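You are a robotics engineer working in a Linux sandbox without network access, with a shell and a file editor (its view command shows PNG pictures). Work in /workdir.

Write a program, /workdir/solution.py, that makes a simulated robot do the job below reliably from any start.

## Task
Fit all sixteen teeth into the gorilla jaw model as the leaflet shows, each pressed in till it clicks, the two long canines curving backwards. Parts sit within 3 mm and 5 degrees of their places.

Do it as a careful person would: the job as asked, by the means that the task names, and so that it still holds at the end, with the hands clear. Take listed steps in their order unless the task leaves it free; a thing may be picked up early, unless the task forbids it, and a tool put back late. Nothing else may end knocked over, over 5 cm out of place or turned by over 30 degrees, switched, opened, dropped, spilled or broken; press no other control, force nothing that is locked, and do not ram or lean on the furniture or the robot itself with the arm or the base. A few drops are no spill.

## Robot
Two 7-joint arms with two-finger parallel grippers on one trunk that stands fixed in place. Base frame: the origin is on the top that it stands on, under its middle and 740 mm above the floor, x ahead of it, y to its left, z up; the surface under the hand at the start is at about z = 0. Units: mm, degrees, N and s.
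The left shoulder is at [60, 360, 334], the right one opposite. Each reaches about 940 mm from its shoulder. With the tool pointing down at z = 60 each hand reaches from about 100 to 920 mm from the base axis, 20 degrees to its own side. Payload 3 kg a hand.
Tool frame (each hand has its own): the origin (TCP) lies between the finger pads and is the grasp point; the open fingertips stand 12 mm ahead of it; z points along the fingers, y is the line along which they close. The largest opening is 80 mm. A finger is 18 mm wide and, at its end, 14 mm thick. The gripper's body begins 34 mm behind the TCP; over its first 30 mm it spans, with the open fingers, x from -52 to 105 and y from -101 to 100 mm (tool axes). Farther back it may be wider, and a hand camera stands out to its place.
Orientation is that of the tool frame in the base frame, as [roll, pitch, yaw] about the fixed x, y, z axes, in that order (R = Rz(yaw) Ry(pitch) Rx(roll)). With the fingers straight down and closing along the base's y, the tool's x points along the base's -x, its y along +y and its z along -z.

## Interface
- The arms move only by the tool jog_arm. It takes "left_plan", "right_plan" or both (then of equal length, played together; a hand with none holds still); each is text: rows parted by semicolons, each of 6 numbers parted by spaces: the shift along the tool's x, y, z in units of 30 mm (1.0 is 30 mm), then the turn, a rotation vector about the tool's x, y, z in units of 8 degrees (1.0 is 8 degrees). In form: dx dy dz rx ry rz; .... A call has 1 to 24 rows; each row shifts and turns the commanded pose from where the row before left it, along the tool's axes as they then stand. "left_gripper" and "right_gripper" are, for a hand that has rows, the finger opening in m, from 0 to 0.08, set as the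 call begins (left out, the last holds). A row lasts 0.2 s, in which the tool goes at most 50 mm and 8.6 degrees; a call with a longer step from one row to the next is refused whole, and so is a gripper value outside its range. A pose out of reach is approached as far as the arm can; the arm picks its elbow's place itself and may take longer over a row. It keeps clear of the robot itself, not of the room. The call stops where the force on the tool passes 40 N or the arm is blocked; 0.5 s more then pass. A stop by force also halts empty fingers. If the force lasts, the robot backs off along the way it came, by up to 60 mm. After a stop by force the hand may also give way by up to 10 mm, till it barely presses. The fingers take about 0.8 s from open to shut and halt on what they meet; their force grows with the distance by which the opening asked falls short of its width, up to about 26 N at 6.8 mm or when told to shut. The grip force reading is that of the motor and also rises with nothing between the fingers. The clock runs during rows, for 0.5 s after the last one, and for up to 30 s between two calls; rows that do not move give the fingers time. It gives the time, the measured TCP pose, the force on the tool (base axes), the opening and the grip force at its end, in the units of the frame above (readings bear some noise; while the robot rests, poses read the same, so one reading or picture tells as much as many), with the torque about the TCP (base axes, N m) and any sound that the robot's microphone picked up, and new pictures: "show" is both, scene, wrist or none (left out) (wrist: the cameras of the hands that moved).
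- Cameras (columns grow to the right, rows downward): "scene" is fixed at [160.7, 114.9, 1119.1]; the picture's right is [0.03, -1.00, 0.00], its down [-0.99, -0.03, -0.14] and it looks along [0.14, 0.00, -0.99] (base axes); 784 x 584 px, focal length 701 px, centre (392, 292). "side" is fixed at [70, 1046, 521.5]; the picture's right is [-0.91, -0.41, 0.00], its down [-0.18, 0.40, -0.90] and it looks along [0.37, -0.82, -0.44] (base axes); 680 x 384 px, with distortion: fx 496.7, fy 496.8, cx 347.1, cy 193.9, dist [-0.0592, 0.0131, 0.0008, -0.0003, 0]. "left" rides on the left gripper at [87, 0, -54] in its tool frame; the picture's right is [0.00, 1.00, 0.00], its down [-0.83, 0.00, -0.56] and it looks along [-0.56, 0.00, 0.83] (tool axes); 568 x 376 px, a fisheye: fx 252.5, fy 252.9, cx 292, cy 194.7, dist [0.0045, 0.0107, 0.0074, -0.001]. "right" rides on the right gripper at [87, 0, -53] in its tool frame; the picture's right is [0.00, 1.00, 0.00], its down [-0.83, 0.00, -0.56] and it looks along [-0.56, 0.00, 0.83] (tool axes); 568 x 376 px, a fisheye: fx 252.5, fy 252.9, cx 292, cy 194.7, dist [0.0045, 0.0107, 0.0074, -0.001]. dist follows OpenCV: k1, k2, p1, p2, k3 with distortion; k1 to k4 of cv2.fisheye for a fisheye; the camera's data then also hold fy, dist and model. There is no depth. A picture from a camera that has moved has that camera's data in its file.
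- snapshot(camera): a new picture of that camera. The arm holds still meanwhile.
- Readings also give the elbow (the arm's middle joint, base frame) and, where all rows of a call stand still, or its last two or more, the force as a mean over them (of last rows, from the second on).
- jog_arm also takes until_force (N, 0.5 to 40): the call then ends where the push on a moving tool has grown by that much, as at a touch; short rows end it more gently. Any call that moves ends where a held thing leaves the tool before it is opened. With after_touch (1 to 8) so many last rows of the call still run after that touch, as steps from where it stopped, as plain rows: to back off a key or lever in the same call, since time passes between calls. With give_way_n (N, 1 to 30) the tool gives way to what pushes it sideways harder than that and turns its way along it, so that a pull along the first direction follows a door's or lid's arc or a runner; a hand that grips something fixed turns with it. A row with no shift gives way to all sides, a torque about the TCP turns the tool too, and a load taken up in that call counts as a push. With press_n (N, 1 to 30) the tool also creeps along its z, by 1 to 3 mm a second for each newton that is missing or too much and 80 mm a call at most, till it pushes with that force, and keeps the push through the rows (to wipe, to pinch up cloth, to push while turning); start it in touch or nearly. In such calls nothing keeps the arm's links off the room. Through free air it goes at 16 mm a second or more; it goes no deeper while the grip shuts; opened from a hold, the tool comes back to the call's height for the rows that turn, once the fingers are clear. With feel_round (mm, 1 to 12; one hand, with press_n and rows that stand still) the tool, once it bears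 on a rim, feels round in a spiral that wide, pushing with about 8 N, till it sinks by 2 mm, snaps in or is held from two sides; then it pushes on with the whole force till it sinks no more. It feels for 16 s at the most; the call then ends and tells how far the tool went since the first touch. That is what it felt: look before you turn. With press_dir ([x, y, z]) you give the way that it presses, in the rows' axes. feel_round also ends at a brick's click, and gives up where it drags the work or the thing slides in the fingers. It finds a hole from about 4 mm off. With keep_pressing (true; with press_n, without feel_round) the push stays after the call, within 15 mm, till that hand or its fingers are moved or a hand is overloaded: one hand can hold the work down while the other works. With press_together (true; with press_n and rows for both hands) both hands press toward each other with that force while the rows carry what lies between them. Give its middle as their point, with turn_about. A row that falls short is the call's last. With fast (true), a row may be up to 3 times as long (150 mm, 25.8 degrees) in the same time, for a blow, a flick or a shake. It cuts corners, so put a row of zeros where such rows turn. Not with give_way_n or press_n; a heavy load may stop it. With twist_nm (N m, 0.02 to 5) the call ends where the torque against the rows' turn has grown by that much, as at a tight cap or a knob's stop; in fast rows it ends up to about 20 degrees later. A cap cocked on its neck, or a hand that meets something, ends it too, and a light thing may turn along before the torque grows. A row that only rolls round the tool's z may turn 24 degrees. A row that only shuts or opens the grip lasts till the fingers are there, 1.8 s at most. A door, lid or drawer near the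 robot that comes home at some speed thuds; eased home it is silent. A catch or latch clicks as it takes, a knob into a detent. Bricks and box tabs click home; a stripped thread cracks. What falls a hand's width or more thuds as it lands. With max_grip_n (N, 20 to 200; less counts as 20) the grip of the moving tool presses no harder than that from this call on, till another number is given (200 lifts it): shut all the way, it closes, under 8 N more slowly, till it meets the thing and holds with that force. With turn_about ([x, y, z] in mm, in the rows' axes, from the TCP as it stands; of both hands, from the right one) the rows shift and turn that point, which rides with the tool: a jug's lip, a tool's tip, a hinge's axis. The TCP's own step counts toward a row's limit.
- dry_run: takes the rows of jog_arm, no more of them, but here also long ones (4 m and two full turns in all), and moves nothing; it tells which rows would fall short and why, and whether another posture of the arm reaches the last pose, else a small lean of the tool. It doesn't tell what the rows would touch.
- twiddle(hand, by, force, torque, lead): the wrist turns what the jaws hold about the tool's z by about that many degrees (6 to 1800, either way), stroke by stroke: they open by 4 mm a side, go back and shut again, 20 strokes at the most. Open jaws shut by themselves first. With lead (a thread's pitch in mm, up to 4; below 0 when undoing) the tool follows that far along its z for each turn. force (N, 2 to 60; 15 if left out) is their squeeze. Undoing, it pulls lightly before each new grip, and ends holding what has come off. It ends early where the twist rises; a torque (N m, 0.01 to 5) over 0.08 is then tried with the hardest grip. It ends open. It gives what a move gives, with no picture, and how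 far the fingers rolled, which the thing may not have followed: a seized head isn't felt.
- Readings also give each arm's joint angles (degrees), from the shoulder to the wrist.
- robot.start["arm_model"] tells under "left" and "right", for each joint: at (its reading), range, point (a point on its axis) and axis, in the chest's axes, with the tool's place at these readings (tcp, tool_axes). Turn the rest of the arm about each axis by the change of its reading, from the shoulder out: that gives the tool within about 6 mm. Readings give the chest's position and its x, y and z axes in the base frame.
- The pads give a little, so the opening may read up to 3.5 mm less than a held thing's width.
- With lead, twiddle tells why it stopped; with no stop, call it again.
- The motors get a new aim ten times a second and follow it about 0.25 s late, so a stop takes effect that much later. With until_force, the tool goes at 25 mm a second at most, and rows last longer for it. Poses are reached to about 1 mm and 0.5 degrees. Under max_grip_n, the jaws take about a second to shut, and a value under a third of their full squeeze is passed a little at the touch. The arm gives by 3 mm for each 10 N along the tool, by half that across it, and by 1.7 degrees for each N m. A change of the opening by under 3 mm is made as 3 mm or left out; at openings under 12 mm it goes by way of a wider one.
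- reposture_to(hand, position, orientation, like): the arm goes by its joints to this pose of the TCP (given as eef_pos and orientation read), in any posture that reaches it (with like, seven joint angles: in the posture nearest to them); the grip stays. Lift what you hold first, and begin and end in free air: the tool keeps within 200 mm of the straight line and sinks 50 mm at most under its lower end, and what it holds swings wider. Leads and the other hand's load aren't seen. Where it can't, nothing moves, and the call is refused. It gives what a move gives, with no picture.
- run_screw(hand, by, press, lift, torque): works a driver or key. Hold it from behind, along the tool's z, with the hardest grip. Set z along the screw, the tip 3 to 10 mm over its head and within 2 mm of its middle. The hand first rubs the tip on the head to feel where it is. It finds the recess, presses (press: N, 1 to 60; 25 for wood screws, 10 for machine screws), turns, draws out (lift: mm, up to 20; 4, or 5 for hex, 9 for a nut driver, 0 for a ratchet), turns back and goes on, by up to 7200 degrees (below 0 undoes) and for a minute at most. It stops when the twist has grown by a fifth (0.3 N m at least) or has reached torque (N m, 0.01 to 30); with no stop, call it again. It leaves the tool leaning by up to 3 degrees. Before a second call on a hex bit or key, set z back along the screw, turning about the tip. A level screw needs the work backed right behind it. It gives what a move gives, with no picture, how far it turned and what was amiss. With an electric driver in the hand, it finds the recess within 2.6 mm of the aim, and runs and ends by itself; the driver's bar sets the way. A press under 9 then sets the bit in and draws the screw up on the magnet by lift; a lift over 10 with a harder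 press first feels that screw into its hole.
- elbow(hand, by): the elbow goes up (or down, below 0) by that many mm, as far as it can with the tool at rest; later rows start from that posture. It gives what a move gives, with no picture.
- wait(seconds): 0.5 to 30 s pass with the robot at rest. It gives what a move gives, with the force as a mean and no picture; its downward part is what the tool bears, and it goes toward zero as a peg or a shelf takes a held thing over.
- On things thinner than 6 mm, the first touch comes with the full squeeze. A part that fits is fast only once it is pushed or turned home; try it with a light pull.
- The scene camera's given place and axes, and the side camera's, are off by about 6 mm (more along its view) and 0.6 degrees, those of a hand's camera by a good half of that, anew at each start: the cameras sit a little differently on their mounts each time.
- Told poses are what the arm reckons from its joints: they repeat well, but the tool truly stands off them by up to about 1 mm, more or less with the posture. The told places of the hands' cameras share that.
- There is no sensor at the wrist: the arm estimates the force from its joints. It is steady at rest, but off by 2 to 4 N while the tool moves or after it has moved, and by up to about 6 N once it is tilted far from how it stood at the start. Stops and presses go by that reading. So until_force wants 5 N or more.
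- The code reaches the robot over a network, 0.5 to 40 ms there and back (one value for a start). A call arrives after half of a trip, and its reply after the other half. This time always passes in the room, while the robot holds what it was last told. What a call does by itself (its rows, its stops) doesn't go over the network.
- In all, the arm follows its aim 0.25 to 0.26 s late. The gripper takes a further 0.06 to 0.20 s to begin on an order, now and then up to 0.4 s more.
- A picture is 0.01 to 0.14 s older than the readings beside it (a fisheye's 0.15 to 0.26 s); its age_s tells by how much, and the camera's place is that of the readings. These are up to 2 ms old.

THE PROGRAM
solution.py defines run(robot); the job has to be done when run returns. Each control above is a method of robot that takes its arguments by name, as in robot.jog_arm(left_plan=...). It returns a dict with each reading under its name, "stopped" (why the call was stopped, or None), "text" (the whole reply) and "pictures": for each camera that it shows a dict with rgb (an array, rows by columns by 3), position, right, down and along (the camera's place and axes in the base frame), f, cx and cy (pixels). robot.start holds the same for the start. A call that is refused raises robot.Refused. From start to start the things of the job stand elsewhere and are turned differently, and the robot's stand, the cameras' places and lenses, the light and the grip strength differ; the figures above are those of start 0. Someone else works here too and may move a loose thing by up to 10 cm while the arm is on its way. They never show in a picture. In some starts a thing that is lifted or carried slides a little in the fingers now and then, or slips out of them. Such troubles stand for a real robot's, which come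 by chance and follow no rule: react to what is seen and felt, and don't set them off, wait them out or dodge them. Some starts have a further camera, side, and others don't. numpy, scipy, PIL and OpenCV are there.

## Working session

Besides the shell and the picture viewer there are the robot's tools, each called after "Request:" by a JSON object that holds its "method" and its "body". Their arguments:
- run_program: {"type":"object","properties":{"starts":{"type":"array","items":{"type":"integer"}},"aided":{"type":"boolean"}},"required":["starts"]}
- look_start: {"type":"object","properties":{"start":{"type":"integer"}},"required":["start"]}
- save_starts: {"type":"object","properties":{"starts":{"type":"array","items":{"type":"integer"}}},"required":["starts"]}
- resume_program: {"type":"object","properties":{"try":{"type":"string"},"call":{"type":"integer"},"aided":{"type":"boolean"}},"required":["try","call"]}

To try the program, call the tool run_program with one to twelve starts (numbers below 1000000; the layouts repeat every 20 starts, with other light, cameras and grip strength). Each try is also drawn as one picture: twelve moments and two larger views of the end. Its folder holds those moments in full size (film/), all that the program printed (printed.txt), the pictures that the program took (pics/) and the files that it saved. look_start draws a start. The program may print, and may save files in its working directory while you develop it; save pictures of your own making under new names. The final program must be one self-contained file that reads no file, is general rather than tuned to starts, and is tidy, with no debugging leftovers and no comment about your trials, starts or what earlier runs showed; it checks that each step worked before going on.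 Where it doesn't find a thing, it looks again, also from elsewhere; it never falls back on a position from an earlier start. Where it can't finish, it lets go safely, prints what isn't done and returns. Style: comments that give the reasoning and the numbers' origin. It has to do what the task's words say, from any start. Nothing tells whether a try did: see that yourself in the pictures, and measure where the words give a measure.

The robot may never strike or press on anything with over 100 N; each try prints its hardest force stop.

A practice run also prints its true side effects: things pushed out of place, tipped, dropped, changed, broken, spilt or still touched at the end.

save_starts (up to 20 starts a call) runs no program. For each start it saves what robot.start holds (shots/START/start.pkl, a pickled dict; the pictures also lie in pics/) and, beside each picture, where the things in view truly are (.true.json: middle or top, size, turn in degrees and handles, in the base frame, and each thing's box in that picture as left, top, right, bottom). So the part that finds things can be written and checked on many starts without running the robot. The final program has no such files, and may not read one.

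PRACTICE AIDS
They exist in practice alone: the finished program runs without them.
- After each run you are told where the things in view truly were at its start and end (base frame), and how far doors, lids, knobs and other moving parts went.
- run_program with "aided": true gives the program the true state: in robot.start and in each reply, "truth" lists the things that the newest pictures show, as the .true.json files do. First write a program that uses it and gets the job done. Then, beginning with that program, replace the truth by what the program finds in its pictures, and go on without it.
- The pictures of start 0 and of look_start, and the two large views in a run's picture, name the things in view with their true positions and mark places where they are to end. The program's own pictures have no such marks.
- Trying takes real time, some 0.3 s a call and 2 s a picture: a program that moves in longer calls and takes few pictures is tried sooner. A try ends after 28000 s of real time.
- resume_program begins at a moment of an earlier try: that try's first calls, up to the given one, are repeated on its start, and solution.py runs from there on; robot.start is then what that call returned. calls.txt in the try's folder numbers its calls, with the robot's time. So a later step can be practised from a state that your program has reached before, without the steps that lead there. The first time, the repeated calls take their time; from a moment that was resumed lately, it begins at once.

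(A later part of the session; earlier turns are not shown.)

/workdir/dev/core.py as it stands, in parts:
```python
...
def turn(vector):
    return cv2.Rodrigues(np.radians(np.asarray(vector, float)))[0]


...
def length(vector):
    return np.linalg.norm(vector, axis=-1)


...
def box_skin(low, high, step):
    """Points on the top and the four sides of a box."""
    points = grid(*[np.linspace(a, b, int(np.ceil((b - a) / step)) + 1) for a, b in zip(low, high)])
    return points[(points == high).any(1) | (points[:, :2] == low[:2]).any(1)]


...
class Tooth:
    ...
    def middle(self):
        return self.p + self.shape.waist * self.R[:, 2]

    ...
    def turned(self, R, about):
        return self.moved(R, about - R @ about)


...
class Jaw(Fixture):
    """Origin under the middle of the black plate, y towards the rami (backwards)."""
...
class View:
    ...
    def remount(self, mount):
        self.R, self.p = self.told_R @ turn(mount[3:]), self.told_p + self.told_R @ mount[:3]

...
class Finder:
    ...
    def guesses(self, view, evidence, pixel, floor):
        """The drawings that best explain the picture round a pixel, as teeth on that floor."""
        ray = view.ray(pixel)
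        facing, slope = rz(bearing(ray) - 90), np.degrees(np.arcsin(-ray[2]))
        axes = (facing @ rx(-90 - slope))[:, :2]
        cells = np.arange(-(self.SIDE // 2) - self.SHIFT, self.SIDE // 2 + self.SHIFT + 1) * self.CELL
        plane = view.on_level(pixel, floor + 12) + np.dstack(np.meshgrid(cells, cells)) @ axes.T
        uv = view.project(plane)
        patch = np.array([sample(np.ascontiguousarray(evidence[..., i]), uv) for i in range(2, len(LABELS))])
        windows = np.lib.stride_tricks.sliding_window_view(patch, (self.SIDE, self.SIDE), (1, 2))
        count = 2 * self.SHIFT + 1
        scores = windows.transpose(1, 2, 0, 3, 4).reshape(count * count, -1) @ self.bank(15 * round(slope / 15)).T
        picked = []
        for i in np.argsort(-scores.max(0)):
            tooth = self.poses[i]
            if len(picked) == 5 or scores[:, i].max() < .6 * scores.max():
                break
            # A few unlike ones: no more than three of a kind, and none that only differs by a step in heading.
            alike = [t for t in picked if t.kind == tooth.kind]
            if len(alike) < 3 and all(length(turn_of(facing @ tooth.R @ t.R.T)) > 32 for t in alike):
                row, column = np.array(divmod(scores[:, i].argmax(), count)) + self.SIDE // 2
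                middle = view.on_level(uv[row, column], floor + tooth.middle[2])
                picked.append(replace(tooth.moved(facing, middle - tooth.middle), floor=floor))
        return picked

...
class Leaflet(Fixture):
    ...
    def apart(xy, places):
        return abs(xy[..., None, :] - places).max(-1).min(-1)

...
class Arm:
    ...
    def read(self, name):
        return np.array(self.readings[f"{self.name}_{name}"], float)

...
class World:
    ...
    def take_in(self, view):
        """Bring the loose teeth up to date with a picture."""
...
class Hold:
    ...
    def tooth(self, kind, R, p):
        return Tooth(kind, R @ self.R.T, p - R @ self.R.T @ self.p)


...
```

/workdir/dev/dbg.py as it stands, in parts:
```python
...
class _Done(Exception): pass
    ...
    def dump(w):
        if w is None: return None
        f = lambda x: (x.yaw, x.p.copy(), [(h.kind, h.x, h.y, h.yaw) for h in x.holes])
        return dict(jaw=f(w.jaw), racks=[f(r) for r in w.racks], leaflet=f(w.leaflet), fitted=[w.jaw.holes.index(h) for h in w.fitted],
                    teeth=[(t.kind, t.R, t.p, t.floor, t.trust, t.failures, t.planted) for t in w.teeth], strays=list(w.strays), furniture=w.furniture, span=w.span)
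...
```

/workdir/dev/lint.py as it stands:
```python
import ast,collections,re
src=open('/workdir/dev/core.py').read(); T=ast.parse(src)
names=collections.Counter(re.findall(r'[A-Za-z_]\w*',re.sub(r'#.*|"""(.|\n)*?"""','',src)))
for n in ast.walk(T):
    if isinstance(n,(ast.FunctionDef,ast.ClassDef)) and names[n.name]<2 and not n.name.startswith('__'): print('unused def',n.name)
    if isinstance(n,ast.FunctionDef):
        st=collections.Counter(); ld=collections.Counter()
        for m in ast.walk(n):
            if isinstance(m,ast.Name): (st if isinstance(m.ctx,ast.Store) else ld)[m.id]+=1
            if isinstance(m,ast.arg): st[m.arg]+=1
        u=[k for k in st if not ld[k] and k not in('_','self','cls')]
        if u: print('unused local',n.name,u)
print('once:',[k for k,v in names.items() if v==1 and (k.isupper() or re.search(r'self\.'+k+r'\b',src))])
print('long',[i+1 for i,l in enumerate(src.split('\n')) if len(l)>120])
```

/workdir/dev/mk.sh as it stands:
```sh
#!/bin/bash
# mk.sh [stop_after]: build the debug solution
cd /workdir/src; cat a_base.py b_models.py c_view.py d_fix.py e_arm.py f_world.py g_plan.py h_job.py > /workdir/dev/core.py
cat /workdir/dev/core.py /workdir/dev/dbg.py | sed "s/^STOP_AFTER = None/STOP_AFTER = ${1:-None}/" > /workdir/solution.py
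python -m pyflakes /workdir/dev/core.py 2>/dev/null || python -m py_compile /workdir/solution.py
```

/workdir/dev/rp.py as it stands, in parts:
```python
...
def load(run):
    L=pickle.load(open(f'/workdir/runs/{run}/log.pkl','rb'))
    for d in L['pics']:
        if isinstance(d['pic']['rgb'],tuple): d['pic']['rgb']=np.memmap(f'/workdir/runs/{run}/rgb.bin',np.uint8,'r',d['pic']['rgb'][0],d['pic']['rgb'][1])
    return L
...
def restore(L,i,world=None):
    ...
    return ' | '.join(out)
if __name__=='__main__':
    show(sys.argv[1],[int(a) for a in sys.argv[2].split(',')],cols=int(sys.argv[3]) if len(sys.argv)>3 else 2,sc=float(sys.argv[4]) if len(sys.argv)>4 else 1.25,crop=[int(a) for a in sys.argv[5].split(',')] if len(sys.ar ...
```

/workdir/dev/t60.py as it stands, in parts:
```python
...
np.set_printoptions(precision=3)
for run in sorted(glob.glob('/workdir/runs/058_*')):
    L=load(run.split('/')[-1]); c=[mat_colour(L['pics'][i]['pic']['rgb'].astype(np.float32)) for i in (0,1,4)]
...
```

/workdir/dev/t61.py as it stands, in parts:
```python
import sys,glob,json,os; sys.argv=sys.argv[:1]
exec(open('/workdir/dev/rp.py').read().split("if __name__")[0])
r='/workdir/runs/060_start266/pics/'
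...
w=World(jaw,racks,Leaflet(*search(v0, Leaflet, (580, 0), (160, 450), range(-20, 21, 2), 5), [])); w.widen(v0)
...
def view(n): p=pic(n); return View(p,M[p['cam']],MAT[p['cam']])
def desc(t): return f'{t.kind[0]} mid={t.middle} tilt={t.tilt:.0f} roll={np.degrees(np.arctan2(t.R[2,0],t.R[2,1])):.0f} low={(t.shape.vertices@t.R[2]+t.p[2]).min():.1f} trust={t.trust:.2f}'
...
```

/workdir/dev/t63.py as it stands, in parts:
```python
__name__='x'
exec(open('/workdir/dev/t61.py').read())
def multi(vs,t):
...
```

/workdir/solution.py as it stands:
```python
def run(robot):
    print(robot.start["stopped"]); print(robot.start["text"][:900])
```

Request:
{"method": "resume_program", "body": {"try": "060_start266", "call": 123}}

```text
start 266: the program ran to its end; ended at 249 s after 0 calls; force stops 1, the hardest at 40 N; side effects: none; picture: runs/065_start266/film.png
truly, at the start (base frame, mm): gorilla jaw model middle [423.0, 90.0, 47.0], turned -90.0 degrees; molar tooth middle [322.0, 315.0, 11.0], turned 43.0 degrees; incisor tooth middle [377.0, -47.0, 7.0], turned -26.0 degrees; canine tooth middle [267.0, 525.0, 11.0], turned 93.0 degrees; premolar tooth middle [388.0, 218.0, 10.0], turned -44.0 degrees; molar tooth middle [304.0, 404.0, 12.0], turned -139.0 degrees; incisor tooth middle [495.0, 299.0, 9.0], turned 34.0 degrees; molar tooth middle [418.0, 500.0, 12.0], turned 44.0 degrees; premolar tooth middle [290.0, 229.0, 10.0], turned 119.0 degrees; molar tooth middle [481.0, -198.0, 12.0], turned 155.0 degrees; premolar tooth middle [472.0, -285.0, 10.0], turned -121.0 degrees; incisor tooth middle [529.0, -51.0, 7.0], turned 1.0 degrees; molar tooth middle [535.0, -144.0, 11.0], turned 58.0 degrees; premolar tooth middle [527.0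, -220.0, 10.0], turned -4.0 degrees; canine tooth middle [495.0, -27.0, 11.0], turned 59.0 degrees; molar tooth middle [322.0, -158.0, 11.0], turned 83.0 degrees
truly, at the end (base frame, mm): gorilla jaw model middle [423.0, 90.0, 47.0], turned -90.0 degrees; molar tooth middle [322.0, 315.0, 11.0], turned 43.0 degrees; incisor tooth middle [377.0, -47.0, 7.0], turned -26.0 degrees; canine tooth middle [267.0, 525.0, 11.0], turned 93.0 degrees; premolar tooth middle [388.0, 218.0, 10.0], turned -44.0 degrees; molar tooth middle [304.0, 404.0, 12.0], turned -139.0 degrees; incisor tooth middle [495.0, 299.0, 9.0], turned 34.0 degrees; molar tooth middle [418.0, 500.0, 12.0], turned 44.0 degrees; premolar tooth middle [290.0, 229.0, 10.0], turned 119.0 degrees; molar tooth middle [481.0, -198.0, 12.0], turned 155.0 degrees; premolar tooth middle [472.0, -285.0, 10.0], turned -121.0 degrees; incisor tooth middle [618.0, -208.0, 7.0], turned 153.0 degrees; molar tooth middle [535.0, -144.0, 11.0], turned 58.0 degrees; premolar tooth middle [527.0, -220.0, 10.0], turned -4.0 degrees; canine tooth middle [466.0, -30.0, 11.0], turned 41.0 degrees; molar tooth middle [322.0, -158.0, 11.0], turned 83.0 degrees
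stopped in row 21 (right hand): the force on the tool passed its limit at 40 N (the readings are from after the stop); the commanded pose is now the measured one
time_s: 248.6
left_eef_pos: [380.0, 619.1, 329.8]
left_orientation: [180.0, 0.0, 179.9]
left_contact_force: [0.8, -1.4, 0.8]
left_moment: [0.31, 0.14, -0.06]
left_finger_gap: 36.8
left_gripper_force: 0.0
left_joint angles: [-37.6, -23.5, -1.3, 143.3, -0.6, 60.2, -38.5]
left_elbow: [19.0, 330.8, 657.1]
right_eef_pos: [454.1, -36.2, 24.2]
right_orientation: [179.8, -0.1, -151.5]
right_contact_force: [1.2, 0.7, 0.9]
right_moment: [-0.08, 0.14, 0.17]
right_finger_gap: 37.6
right_gripper_force: 0.0
right_joint angles: [38.8, 28.9, 0.5, 133.1, -0.2, 18.1, 10.9]
right_elbow: [235.0, -219.0, 570.9]
right joints allow a turn about the tool's z of: [150.0, -260.0]
chest position: [0.0, -0.1, 333.8]
chest axes: [[1.0, 0.0, 0.0], [0.0, 1.0, 0.0], [0.0, 0.0, 1.0]]
stops so far: 1, the hardest at 40 N
stopped in row 21 (right hand): the force on the tool passed its limit at 40 N (the readings are from
```

```bash
cd /workdir; cp dev/final_059.py solution.py; sed -n '/^class Jaw/,/SOCKETS/p' dev/core.py; sed -n '/^def hand_boxes/,/^def link_room/p' dev/core.py; python - <<'E'
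import json,glob
f=sorted(glob.glob('/workdir/shots/1006/**/*scene*.true.json',recursive=True))[0]; j=json.load(open(f)); j=j if isinstance(j,list) else j.get('things',j)
for t in j:
    if 'tooth' not in t['name'] or 'block' in t['name']: print(t)
E
grep -n 'daring' dev/core.py | cut -c1-170; python dev/rp.py 061_start266 20,23 2 1.5
```

```text
class Jaw(Fixture):
    """Origin under the middle of the black plate, y towards the rami (backwards)."""
    HALF, PLATE, TOP, SEAT = np.array([95, 130]), 12., 49.5, 51.6
    PLAY = 0.
    BLOCKS = np.array([[[-95, -130, 0], [95, 130, PLATE]],
                       [[-66, -101, 22], [-34, 76, TOP]], [[34, -101, 22], [66, 76, TOP]],  # gums
                       [[-42, -113, 22], [42, -84, TOP]],
                       [[-65, 72, PLATE], [-46, 127, 94]], [[46, 72, PLATE], [65, 127, 94]]])  # rami
    # Back to front, and the incisors from one end: then one side of each socket is still free.
    SOCKETS = ([Hole("molar", x, y) for y in (52, 21.5, -9.1) for x in (-50, 50)]
def hand_boxes(shut, gap):
    """The hand's boxes while the fingers move between two openings."""
    return np.vstack([FINGERS + np.array([0, 0, shut, gap, 0, 0, 0]) / 2, HAND])


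def underside(boxes, R):
    """How far the hand, berths included, reaches below its TCP."""
    corners = boxes[:, CORNERS]
    heights = corners[..., 0] * R[2, 0] - abs(corners[..., 1] * R[2, 1]) + corners[..., 2] * R[2, 2]
    return (boxes[:, 6] - heights.min(1)).max()


def hand_room(obstacles, boxes, R, p):
    """Least room, beyond its berths, between the hand and obstacles (rows of x, y, z, radius).

    Nothing here overhangs, so where the hand has room it can also come straight down.
    """
    if underside(boxes, R) > p[2]:
        return -99.
    local = (obstacles[:, :3] - p) @ R
    near = (abs(local - (30, 0, -140)) - obstacles[:, 3:] < (110, 130, 180)).all(1)
    x, y, z = local[near].T[..., None]
    out = np.array([np.maximum(boxes[:, i] - v, v - boxes[:, i + 1]) for i, v in ((0, x), (2, abs(y)), (4, z))])
    apart = np.sqrt(np.square(np.maximum(out, 0)).sum(0)) + np.minimum(out.max(0), 0)  # below 0 inside a box
    return (apart - boxes[:, 6] - obstacles[near, 3:]).min(initial=20.)


def link_room(obstacles, balls):
{'name': 'gorilla jaw model', 'centre': [423.0, 90.0, 47.0], 'size': [190.0, 260.0, 94.0], 'yaw': -90.0, 'tilt': 0, 'foot_top_z': [0.0, 94.0], 'box': [382, 184, 538, 384]}
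1392:        self.daring = 0.  # by how much the berths are cut
1422:                        for stop, room in zip(stops, rooms) if room >= -self.daring), key=lambda stop: stop.cost)
1445:            room = link_room(obstacles, balls[:, i]) if strain[i] < 7 and (shy < 6 or self.daring > 2) else 0
1507:            later.world, later.daring = copy(self.world), -2.
1574:            if ways and hand_room(obstacles, shut, R, p) >= -self.daring:
1576:                    hand_room(obstacles, shut, R, p + share * way) > -1 - self.daring for share in (.25, .5, .75, 1)))
1894:        world, daring = self.world, self.planner.daring + 1  # a close look makes things surer
1906:            self.planner.daring = daring
2087:        near = 130 if planner.daring else 60  # in the way of a hand that lies nearly flat, or just of the fingers
2100:        for patience, daring in ((4, 0.), (9, 0.), (12, 2.2)):
2101:            self.planner.daring = daring
```

View /workdir/v/o.png

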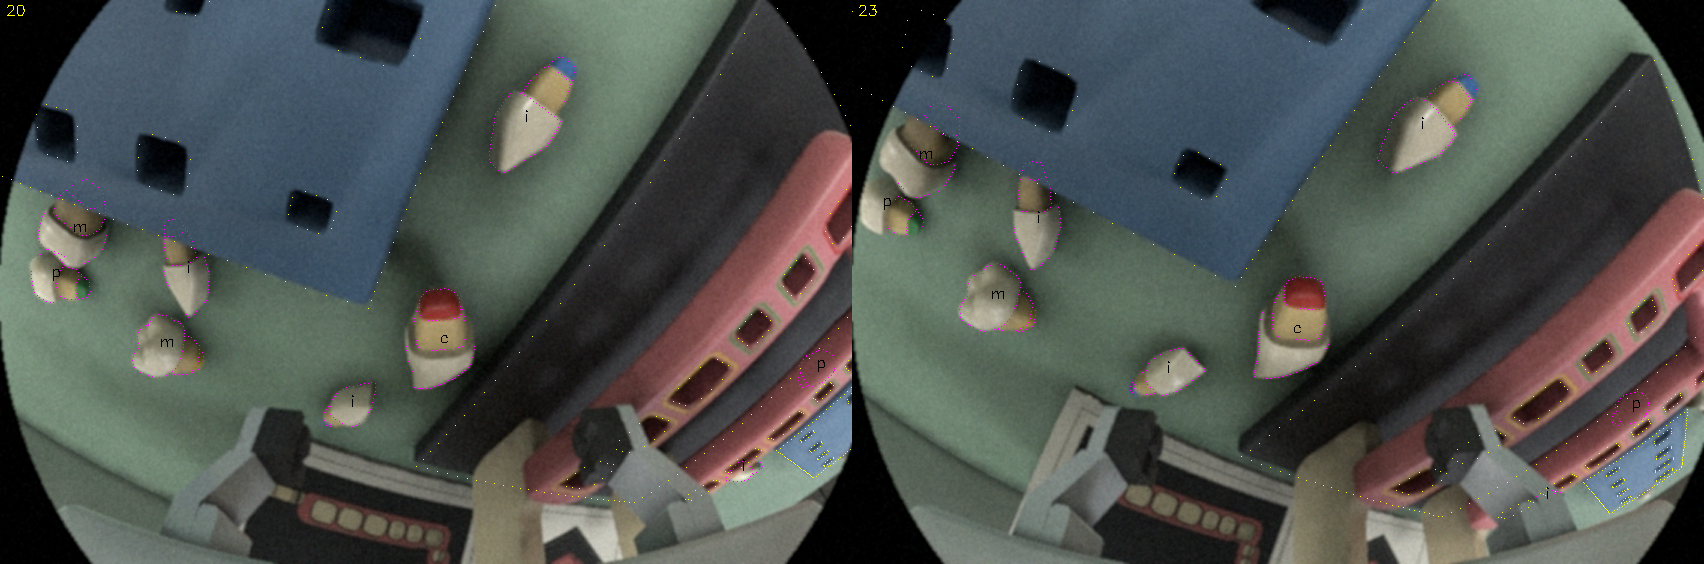

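```bash
cd /workdir; grep -n -B4 -A6 '^FINGERS' dev/core.py; python - <<'E'
import sys; sys.path.insert(0,'/workdir/dev'); from ed import sub
sub('b_models',"[(96, 90), (96, 270), (105, 0), (91, 180)], (7.8","[(96, 90), (96, 270), (105, 0), (91, 180), (118, 35), (118, 325)], (7.8")
sub('f_world',"JAW_SKIN = np.vstack([box_skin(*block, 5) for block in Jaw.BLOCKS])",
"""# The plate counts as 2 mm wider: so far a finger's corner reaches in between points 5 mm apart.
JAW_SKIN = np.vstack([box_skin(*block, 5) for block in (Jaw.BLOCKS[0] + [[-2, -2, 0], [2, 2, 0]], *Jaw.BLOCKS[1:])])""")
sub('c_view',"""                   for t in lying for by in (-50, -25, 25, 50)]
""","""                   for t in lying for by in (-50, -25, 25, 50)]
        propped += [t.turned(turn(by * t.R[:, 2]), t.middle) for t in lying for by in (-40, 40)]  # on an edge
""")
E
bash dev/mk.sh; cp dev/final_059.py solution.py; grep -n 'JAW_SKIN' dev/core.py; python dev/lint.py; python dev/t61.py | tail -10; ls runs/*/rgb.bin | wc -l; ls -la runs/*/rgb.bin | awk '{print $5/640704, $9}' | sort -rn | head -12
```

```text
795-# The hand as boxes in the tool frame, mirrored in y: x from, x to, y from, y to,
796-# z from, z to, and the berth that each keeps. The sizes are the robot's stated
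797-# ones, with the outline that its cameras show of it. The fingers' y is counted
798-# from the pad's face.
799:FINGERS = np.array([[-9, 9, 0, 14.5, -8, 12.5, 1],
800-                    [-10, 10, 0, 21, -16, -8, 2],
801-                    [-11, 11, 0, 27, -34, -16, 2]], float)
802-HAND = np.array([[-20, 20, -102, 102, -110, -34, 3],     # body
803-                 [-52, -20, -17, 17, -80, -43, 3],       # block opposite the camera
804-                 [77, 98, -13, 13, -82, -47, 4],         # camera, in two steps
805-                 [98, 111, -13, 13, -82, -60, 4],
1054:JAW_SKIN = np.vstack([box_skin(*block, 5) for block in (Jaw.BLOCKS[0] + [[-2, -2, 0], [2, 2, 0]], *Jaw.BLOCKS[1:])])
1155:                          padded(self.jaw.place(JAW_SKIN), .5), np.reshape(self.strays, (-1, 4))]
once: ['INTER_LINEAR', 'MORPH_OPEN', 'DIST_L2', 'TM_CCORR']
long []
1213 ['c mid=[ 483.4 -256.1   14.8] tilt=120 roll=31 low=-0.7 trust=1.71'] []
1226 ['c mid=[ 472.8 -290.8   15.2] tilt=119 roll=36 low=-0.3 trust=0.93'] []
1229 ['c mid=[ 473.8 -290.2   15. ] tilt=120 roll=36 low=-0.6 trust=1.69'] []
1233 ['c mid=[ 472.4 -290.7   15. ] tilt=120 roll=37 low=-0.6 trust=0.91'] []
1236 ['c mid=[ 474.2 -290.6   14.8] tilt=120 roll=37 low=-0.8 trust=1.70'] []
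1294 ['c mid=[ 472.4 -290.6   14.7] tilt=120 roll=37 low=-0.9 trust=0.97'] []
1297 ['c mid=[ 474.1 -290.6   14.5] tilt=120 roll=37 low=-1.0 trust=1.57'] []
1319 ['c mid=[ 473.6 -291.5   14.5] tilt=120 roll=37 low=-1.1 trust=0.83'] []
1323 ['c mid=[ 473.7 -290.1   14.5] tilt=120 roll=38 low=-1.1 trust=0.97'] []
1326 ['c mid=[ 473.8 -290.6   14.3] tilt=119 roll=37 low=-1.2 trust=1.61'] []
23
76.1438 runs/053_start248/rgb.bin
55.1438 runs/029_start2/rgb.bin
50.1438 runs/035_start4/rgb.bin
49.1438 runs/035_start6/rgb.bin
35.1438 runs/033_start8/rgb.bin
34.1438 runs/033_start3/rgb.bin
33.1438 runs/033_start13/rgb.bin
29.1438 runs/033_start18/rgb.bin
24.1438 runs/026_start16/rgb.bin
24.1438 runs/020_start16/rgb.bin
24 runs/061_start266/rgb.bin
22.1438 runs/024_start16/rgb.bin
```

```bash
cd /workdir; cat > dev/t64.py <<'E'
import sys,glob,pickle,time; which=sys.argv[1]; sys.argv=sys.argv[:1]
exec(open('/workdir/dev/rp.py').read().split("if __name__")[0].replace('dev/core.py','dev/%s.py'%which))
out={}; t0=time.process_time()
for run in sorted(glob.glob('/workdir/runs/058_*'))+['061_start266','035_start4','035_start6','033_start8','033_start3']:
    run=run.split('/')[-1]; L=load(run)
    for i,d in enumerate(L['pics']):
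        if i<4 or d['cam']=='scene' or 'held' in d or not d['world']: continue
        W=d['world'] if i>17 else L['pics'][17]['world']
        job,arm,v=restore(L,i,W); v.remount(L['pics'][max(i,17)]['mount'][d['cam']]); w=job.world; ref=list(w.teeth); w.teeth=[]; w.strays=[]
        w.take_in(v); out[run,i]=([(t.kind,t.middle,t.R,t.trust) for t in w.teeth],[(t.kind,t.middle,t.R,t.trust) for t in ref])
pickle.dump(out,open(f'/tmp/reg_{which}.pkl','wb')); print(which,len(out),time.process_time()-t0)
E
export OMP_NUM_THREADS=1 OPENBLAS_NUM_THREADS=1; (python dev/t64.py core & python dev/t64.py final_059; wait); python - <<'E'
import pickle,numpy as np
from scipy.spatial.transform import Rotation as Ro
A,B=[pickle.load(open(f'/tmp/reg_{w}.pkl','rb')) for w in ('final_059','core')]; n=0
d=lambda t:f'{t[0][0]} {t[1].round()} tilt {np.degrees(np.arccos(t[2][2,2])):.0f} roll {np.degrees(np.arctan2(t[2][2,0],t[2][2,1])):.0f} tr {t[3]:.2f}'
same=lambda a,b:a[0]==b[0] and np.linalg.norm(a[1]-b[1])<2 and min(Ro.from_matrix(a[2].T@b[2]@np.diag(s)).magnitude() for s in ([(1,1,1)] if a[0]=='canine' else [(1,1,1),(-1,-1,1)]))<.15
k=0
for key in A:
    a,b=A[key][0],B[key][0]; n+=len(a)
    da=[t for t in a if not any(same(t,u) for u in b)]; db=[t for t in b if not any(same(t,u) for u in a)]
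    if da or db:
        k+=1
        if max(t[3] for t in da+db)>.3:
            r=min(A[key][1],key=lambda t:np.linalg.norm(t[1]-(da+db)[0][1])); print(key,'OLD',[d(t) for t in da],'NEW',[d(t) for t in db],'REF',d(r))
print(n,k)
E
```

```text
final_059 308 279.70547424
core 308 313.242083451
('058_start1017', 9) OLD ['c [ 254. -203.   12.] tilt 103 roll 90 tr 0.59'] NEW ['c [ 256. -200.   15.] tilt 111 roll 42 tr 0.42'] REF c [ 254. -203.   12.] tilt 106 roll 86 tr 0.84
('033_start3', 12) OLD ['c [ 303. -162.   12.] tilt 97 roll 88 tr 0.81', 'p [534.  -3.  12.] tilt 80 roll 90 tr 0.04'] NEW ['c [ 304. -160.   15.] tilt 111 roll 36 tr 0.60', 'p [534.  -2.  12.] tilt 77 roll 130 tr 0.09'] REF c [ 303. -162.   12.] tilt 98 roll 88 tr 0.83
('033_start3', 25) OLD ['c [ 303. -161.   12.] tilt 98 roll 89 tr 0.78'] NEW ['c [ 306. -159.   15.] tilt 108 roll 33 tr 0.68'] REF c [ 303. -162.   12.] tilt 98 roll 88 tr 0.83
1798 3
```

```bash
cd /workdir; sed 's/, (118, 35), (118, 325)//' dev/core.py > dev/va.py; sed 's/len(alike) < 3 and/len(alike) < 3 + 2 * (tooth.kind == "canine") and/' dev/core.py > dev/vb.py
cat > dev/t65.py <<'E'
import sys; which=sys.argv[1]; __name__='x'
exec(open('/workdir/dev/t61.py').read().replace('''split("if __name__")[0])''','''split("if __name__")[0].replace('dev/core.py','dev/%s.py'))'''%which))
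o=[which]
for n in (1213,1226,1229,1233,1236,1294,1297,1319,1323,1326):
    w.teeth=[]; w.take_in(view(n)); o.append(f'{n} {[desc(t) for t in w.teeth if length(t.middle[:2]-(490,-290))<80]}')
for run,i in (('058_start1017',9),('033_start3',12),('033_start3',25)):
    L=load(run); d=L['pics'][i]; job,arm,v=restore(L,i,L['pics'][max(i,17)]['world']); v.remount(L['pics'][max(i,17)]['mount'][d['cam']]); W=job.world; W.teeth=[]; W.strays=[]; W.take_in(v)
    o.append(f"{run} {[desc(t) for t in W.teeth if t.kind=='canine' and t.middle[1]<0]}")
print('\n'.join(o))
E
export OMP_NUM_THREADS=1 OPENBLAS_NUM_THREADS=1; (python dev/t65.py va & python dev/t65.py vb; wait)
```

```text
vb
1213 ['c mid=[ 483.4 -256.2   14.7] tilt=120 roll=34 low=-0.8 trust=1.76']
1226 ['c mid=[ 472.8 -290.8   15.2] tilt=119 roll=36 low=-0.3 trust=0.93']
1229 ['c mid=[ 473.8 -290.2   15. ] tilt=120 roll=36 low=-0.6 trust=1.69']
1233 ['c mid=[ 472.4 -290.8   15.2] tilt=120 roll=36 low=-0.3 trust=0.89']
1236 ['c mid=[ 474.2 -290.5   15. ] tilt=120 roll=37 low=-0.6 trust=1.65']
1294 ['c mid=[ 472.4 -290.6   15.1] tilt=120 roll=36 low=-0.5 trust=0.95']
1297 ['c mid=[ 474.1 -290.4   15. ] tilt=120 roll=37 low=-0.6 trust=1.55']
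1319 ['c mid=[ 473.6 -291.5   15.2] tilt=120 roll=35 low=-0.4 trust=0.85']
1323 ['c mid=[ 473.8 -290.    15.2] tilt=120 roll=37 low=-0.4 trust=0.95']
1326 ['c mid=[ 473.8 -290.4   14.9] tilt=120 roll=37 low=-0.7 trust=1.59']
058_start1017 ['c mid=[ 254.1 -202.8   12.1] tilt=103 roll=90 low=-0.3 trust=0.59']
033_start3 ['c mid=[ 303.1 -161.7   12. ] tilt=97 roll=88 low=-0.2 trust=0.81']
033_start3 ['c mid=[ 303.4 -160.6   11.9] tilt=98 roll=89 low=-0.3 trust=0.78']
va
1213 ['c mid=[ 483.4 -256.2   14.7] tilt=120 roll=34 low=-0.8 trust=1.76']
1226 ['c mid=[ 473.1 -291.1   11.5] tilt=118 roll=38 low=-3.8 trust=0.86']
1229 ['c mid=[ 473.8 -290.3   13.5] tilt=119 roll=38 low=-2.0 trust=1.62']
1233 ['c mid=[ 472.7 -290.9   12. ] tilt=118 roll=39 low=-3.3 trust=0.93']
1236 ['c mid=[ 474.1 -290.8   13.7] tilt=119 roll=38 low=-1.8 trust=1.66']
1294 ['c mid=[ 472.6 -290.8   12.7] tilt=119 roll=38 low=-2.7 trust=0.94']
1297 ['c mid=[ 474.  -291.3   12.9] tilt=119 roll=38 low=-2.6 trust=1.60']
1319 ['c mid=[ 473.4 -291.5   12.5] tilt=118 roll=39 low=-3.0 trust=0.89']
1323 ['c mid=[ 473.6 -290.5   12.3] tilt=118 roll=40 low=-3.2 trust=0.89']
1326 ['c mid=[ 473.7 -291.1   13.3] tilt=119 roll=38 low=-2.1 trust=1.50']
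058_start1017 ['c mid=[ 254.1 -202.8   12.1] tilt=103 roll=90 low=-0.3 trust=0.59']
033_start3 ['c mid=[ 303.1 -161.7   12. ] tilt=97 roll=88 low=-0.2 trust=0.81']
033_start3 ['c mid=[ 303.4 -160.6   11.9] tilt=98 roll=89 low=-0.3 trust=0.78']
```

```bash
cd /workdir; python - <<'E'
import sys; sys.path.insert(0,'/workdir/dev'); from ed import sub
sub('c_view',"""            # A few unlike ones: no more than three of a kind, and none that only differs by a step in heading.
            alike = [t for t in picked if t.kind == tooth.kind]
            if len(alike) < 3 and all(""","""            # A few unlike ones: not too many of a kind, and none that only differs by a step in heading.
            alike = [t for t in picked if t.kind == tooth.kind]
            most = 5 if tooth.kind == "canine" else 3  # its length tells its kind, but its rests look much the same
            if len(alike) < most and all(""")
E
bash dev/mk.sh; cp dev/core.py solution.py; python dev/lint.py; cp solution.py dev/final_066.py; rm -rf /tmp/src_066; cp -r src /tmp/src_066; diff dev/final_059.py solution.py; ls runs | grep -c 'start3[0-9][0-9]$'
```

```text
once: ['INTER_LINEAR', 'MORPH_OPEN', 'DIST_L2', 'TM_CCORR']
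long []
153c153
<         [(96, 90), (96, 270), (105, 0), (91, 180)], (7.8, 9.3), 6.5, bent=True),
---
>         [(96, 90), (96, 270), (105, 0), (91, 180), (118, 35), (118, 325)], (7.8, 9.3), 6.5, bent=True),
558c558
<             # A few unlike ones: no more than three of a kind, and none that only differs by a step in heading.
---
>             # A few unlike ones: not too many of a kind, and none that only differs by a step in heading.
560c560,561
<             if len(alike) < 3 and all(length(turn_of(facing @ tooth.R @ t.R.T)) > 32 for t in alike):
---
>             most = 5 if tooth.kind == "canine" else 3  # its length tells its kind, but its rests look much the same
>             if len(alike) < most and all(length(turn_of(facing @ tooth.R @ t.R.T)) > 32 for t in alike):
620a622
>         propped += [t.turned(turn(by * t.R[:, 2]), t.middle) for t in lying for by in (-40, 40)]  # on an edge
1052c1054,1055
< JAW_SKIN = np.vstack([box_skin(*block, 5) for block in Jaw.BLOCKS])
---
> # The plate counts as 2 mm wider: so far a finger's corner reaches in between points 5 mm apart.
> JAW_SKIN = np.vstack([box_skin(*block, 5) for block in (Jaw.BLOCKS[0] + [[-2, -2, 0], [2, 2, 0]], *Jaw.BLOCKS[1:])])
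0
```

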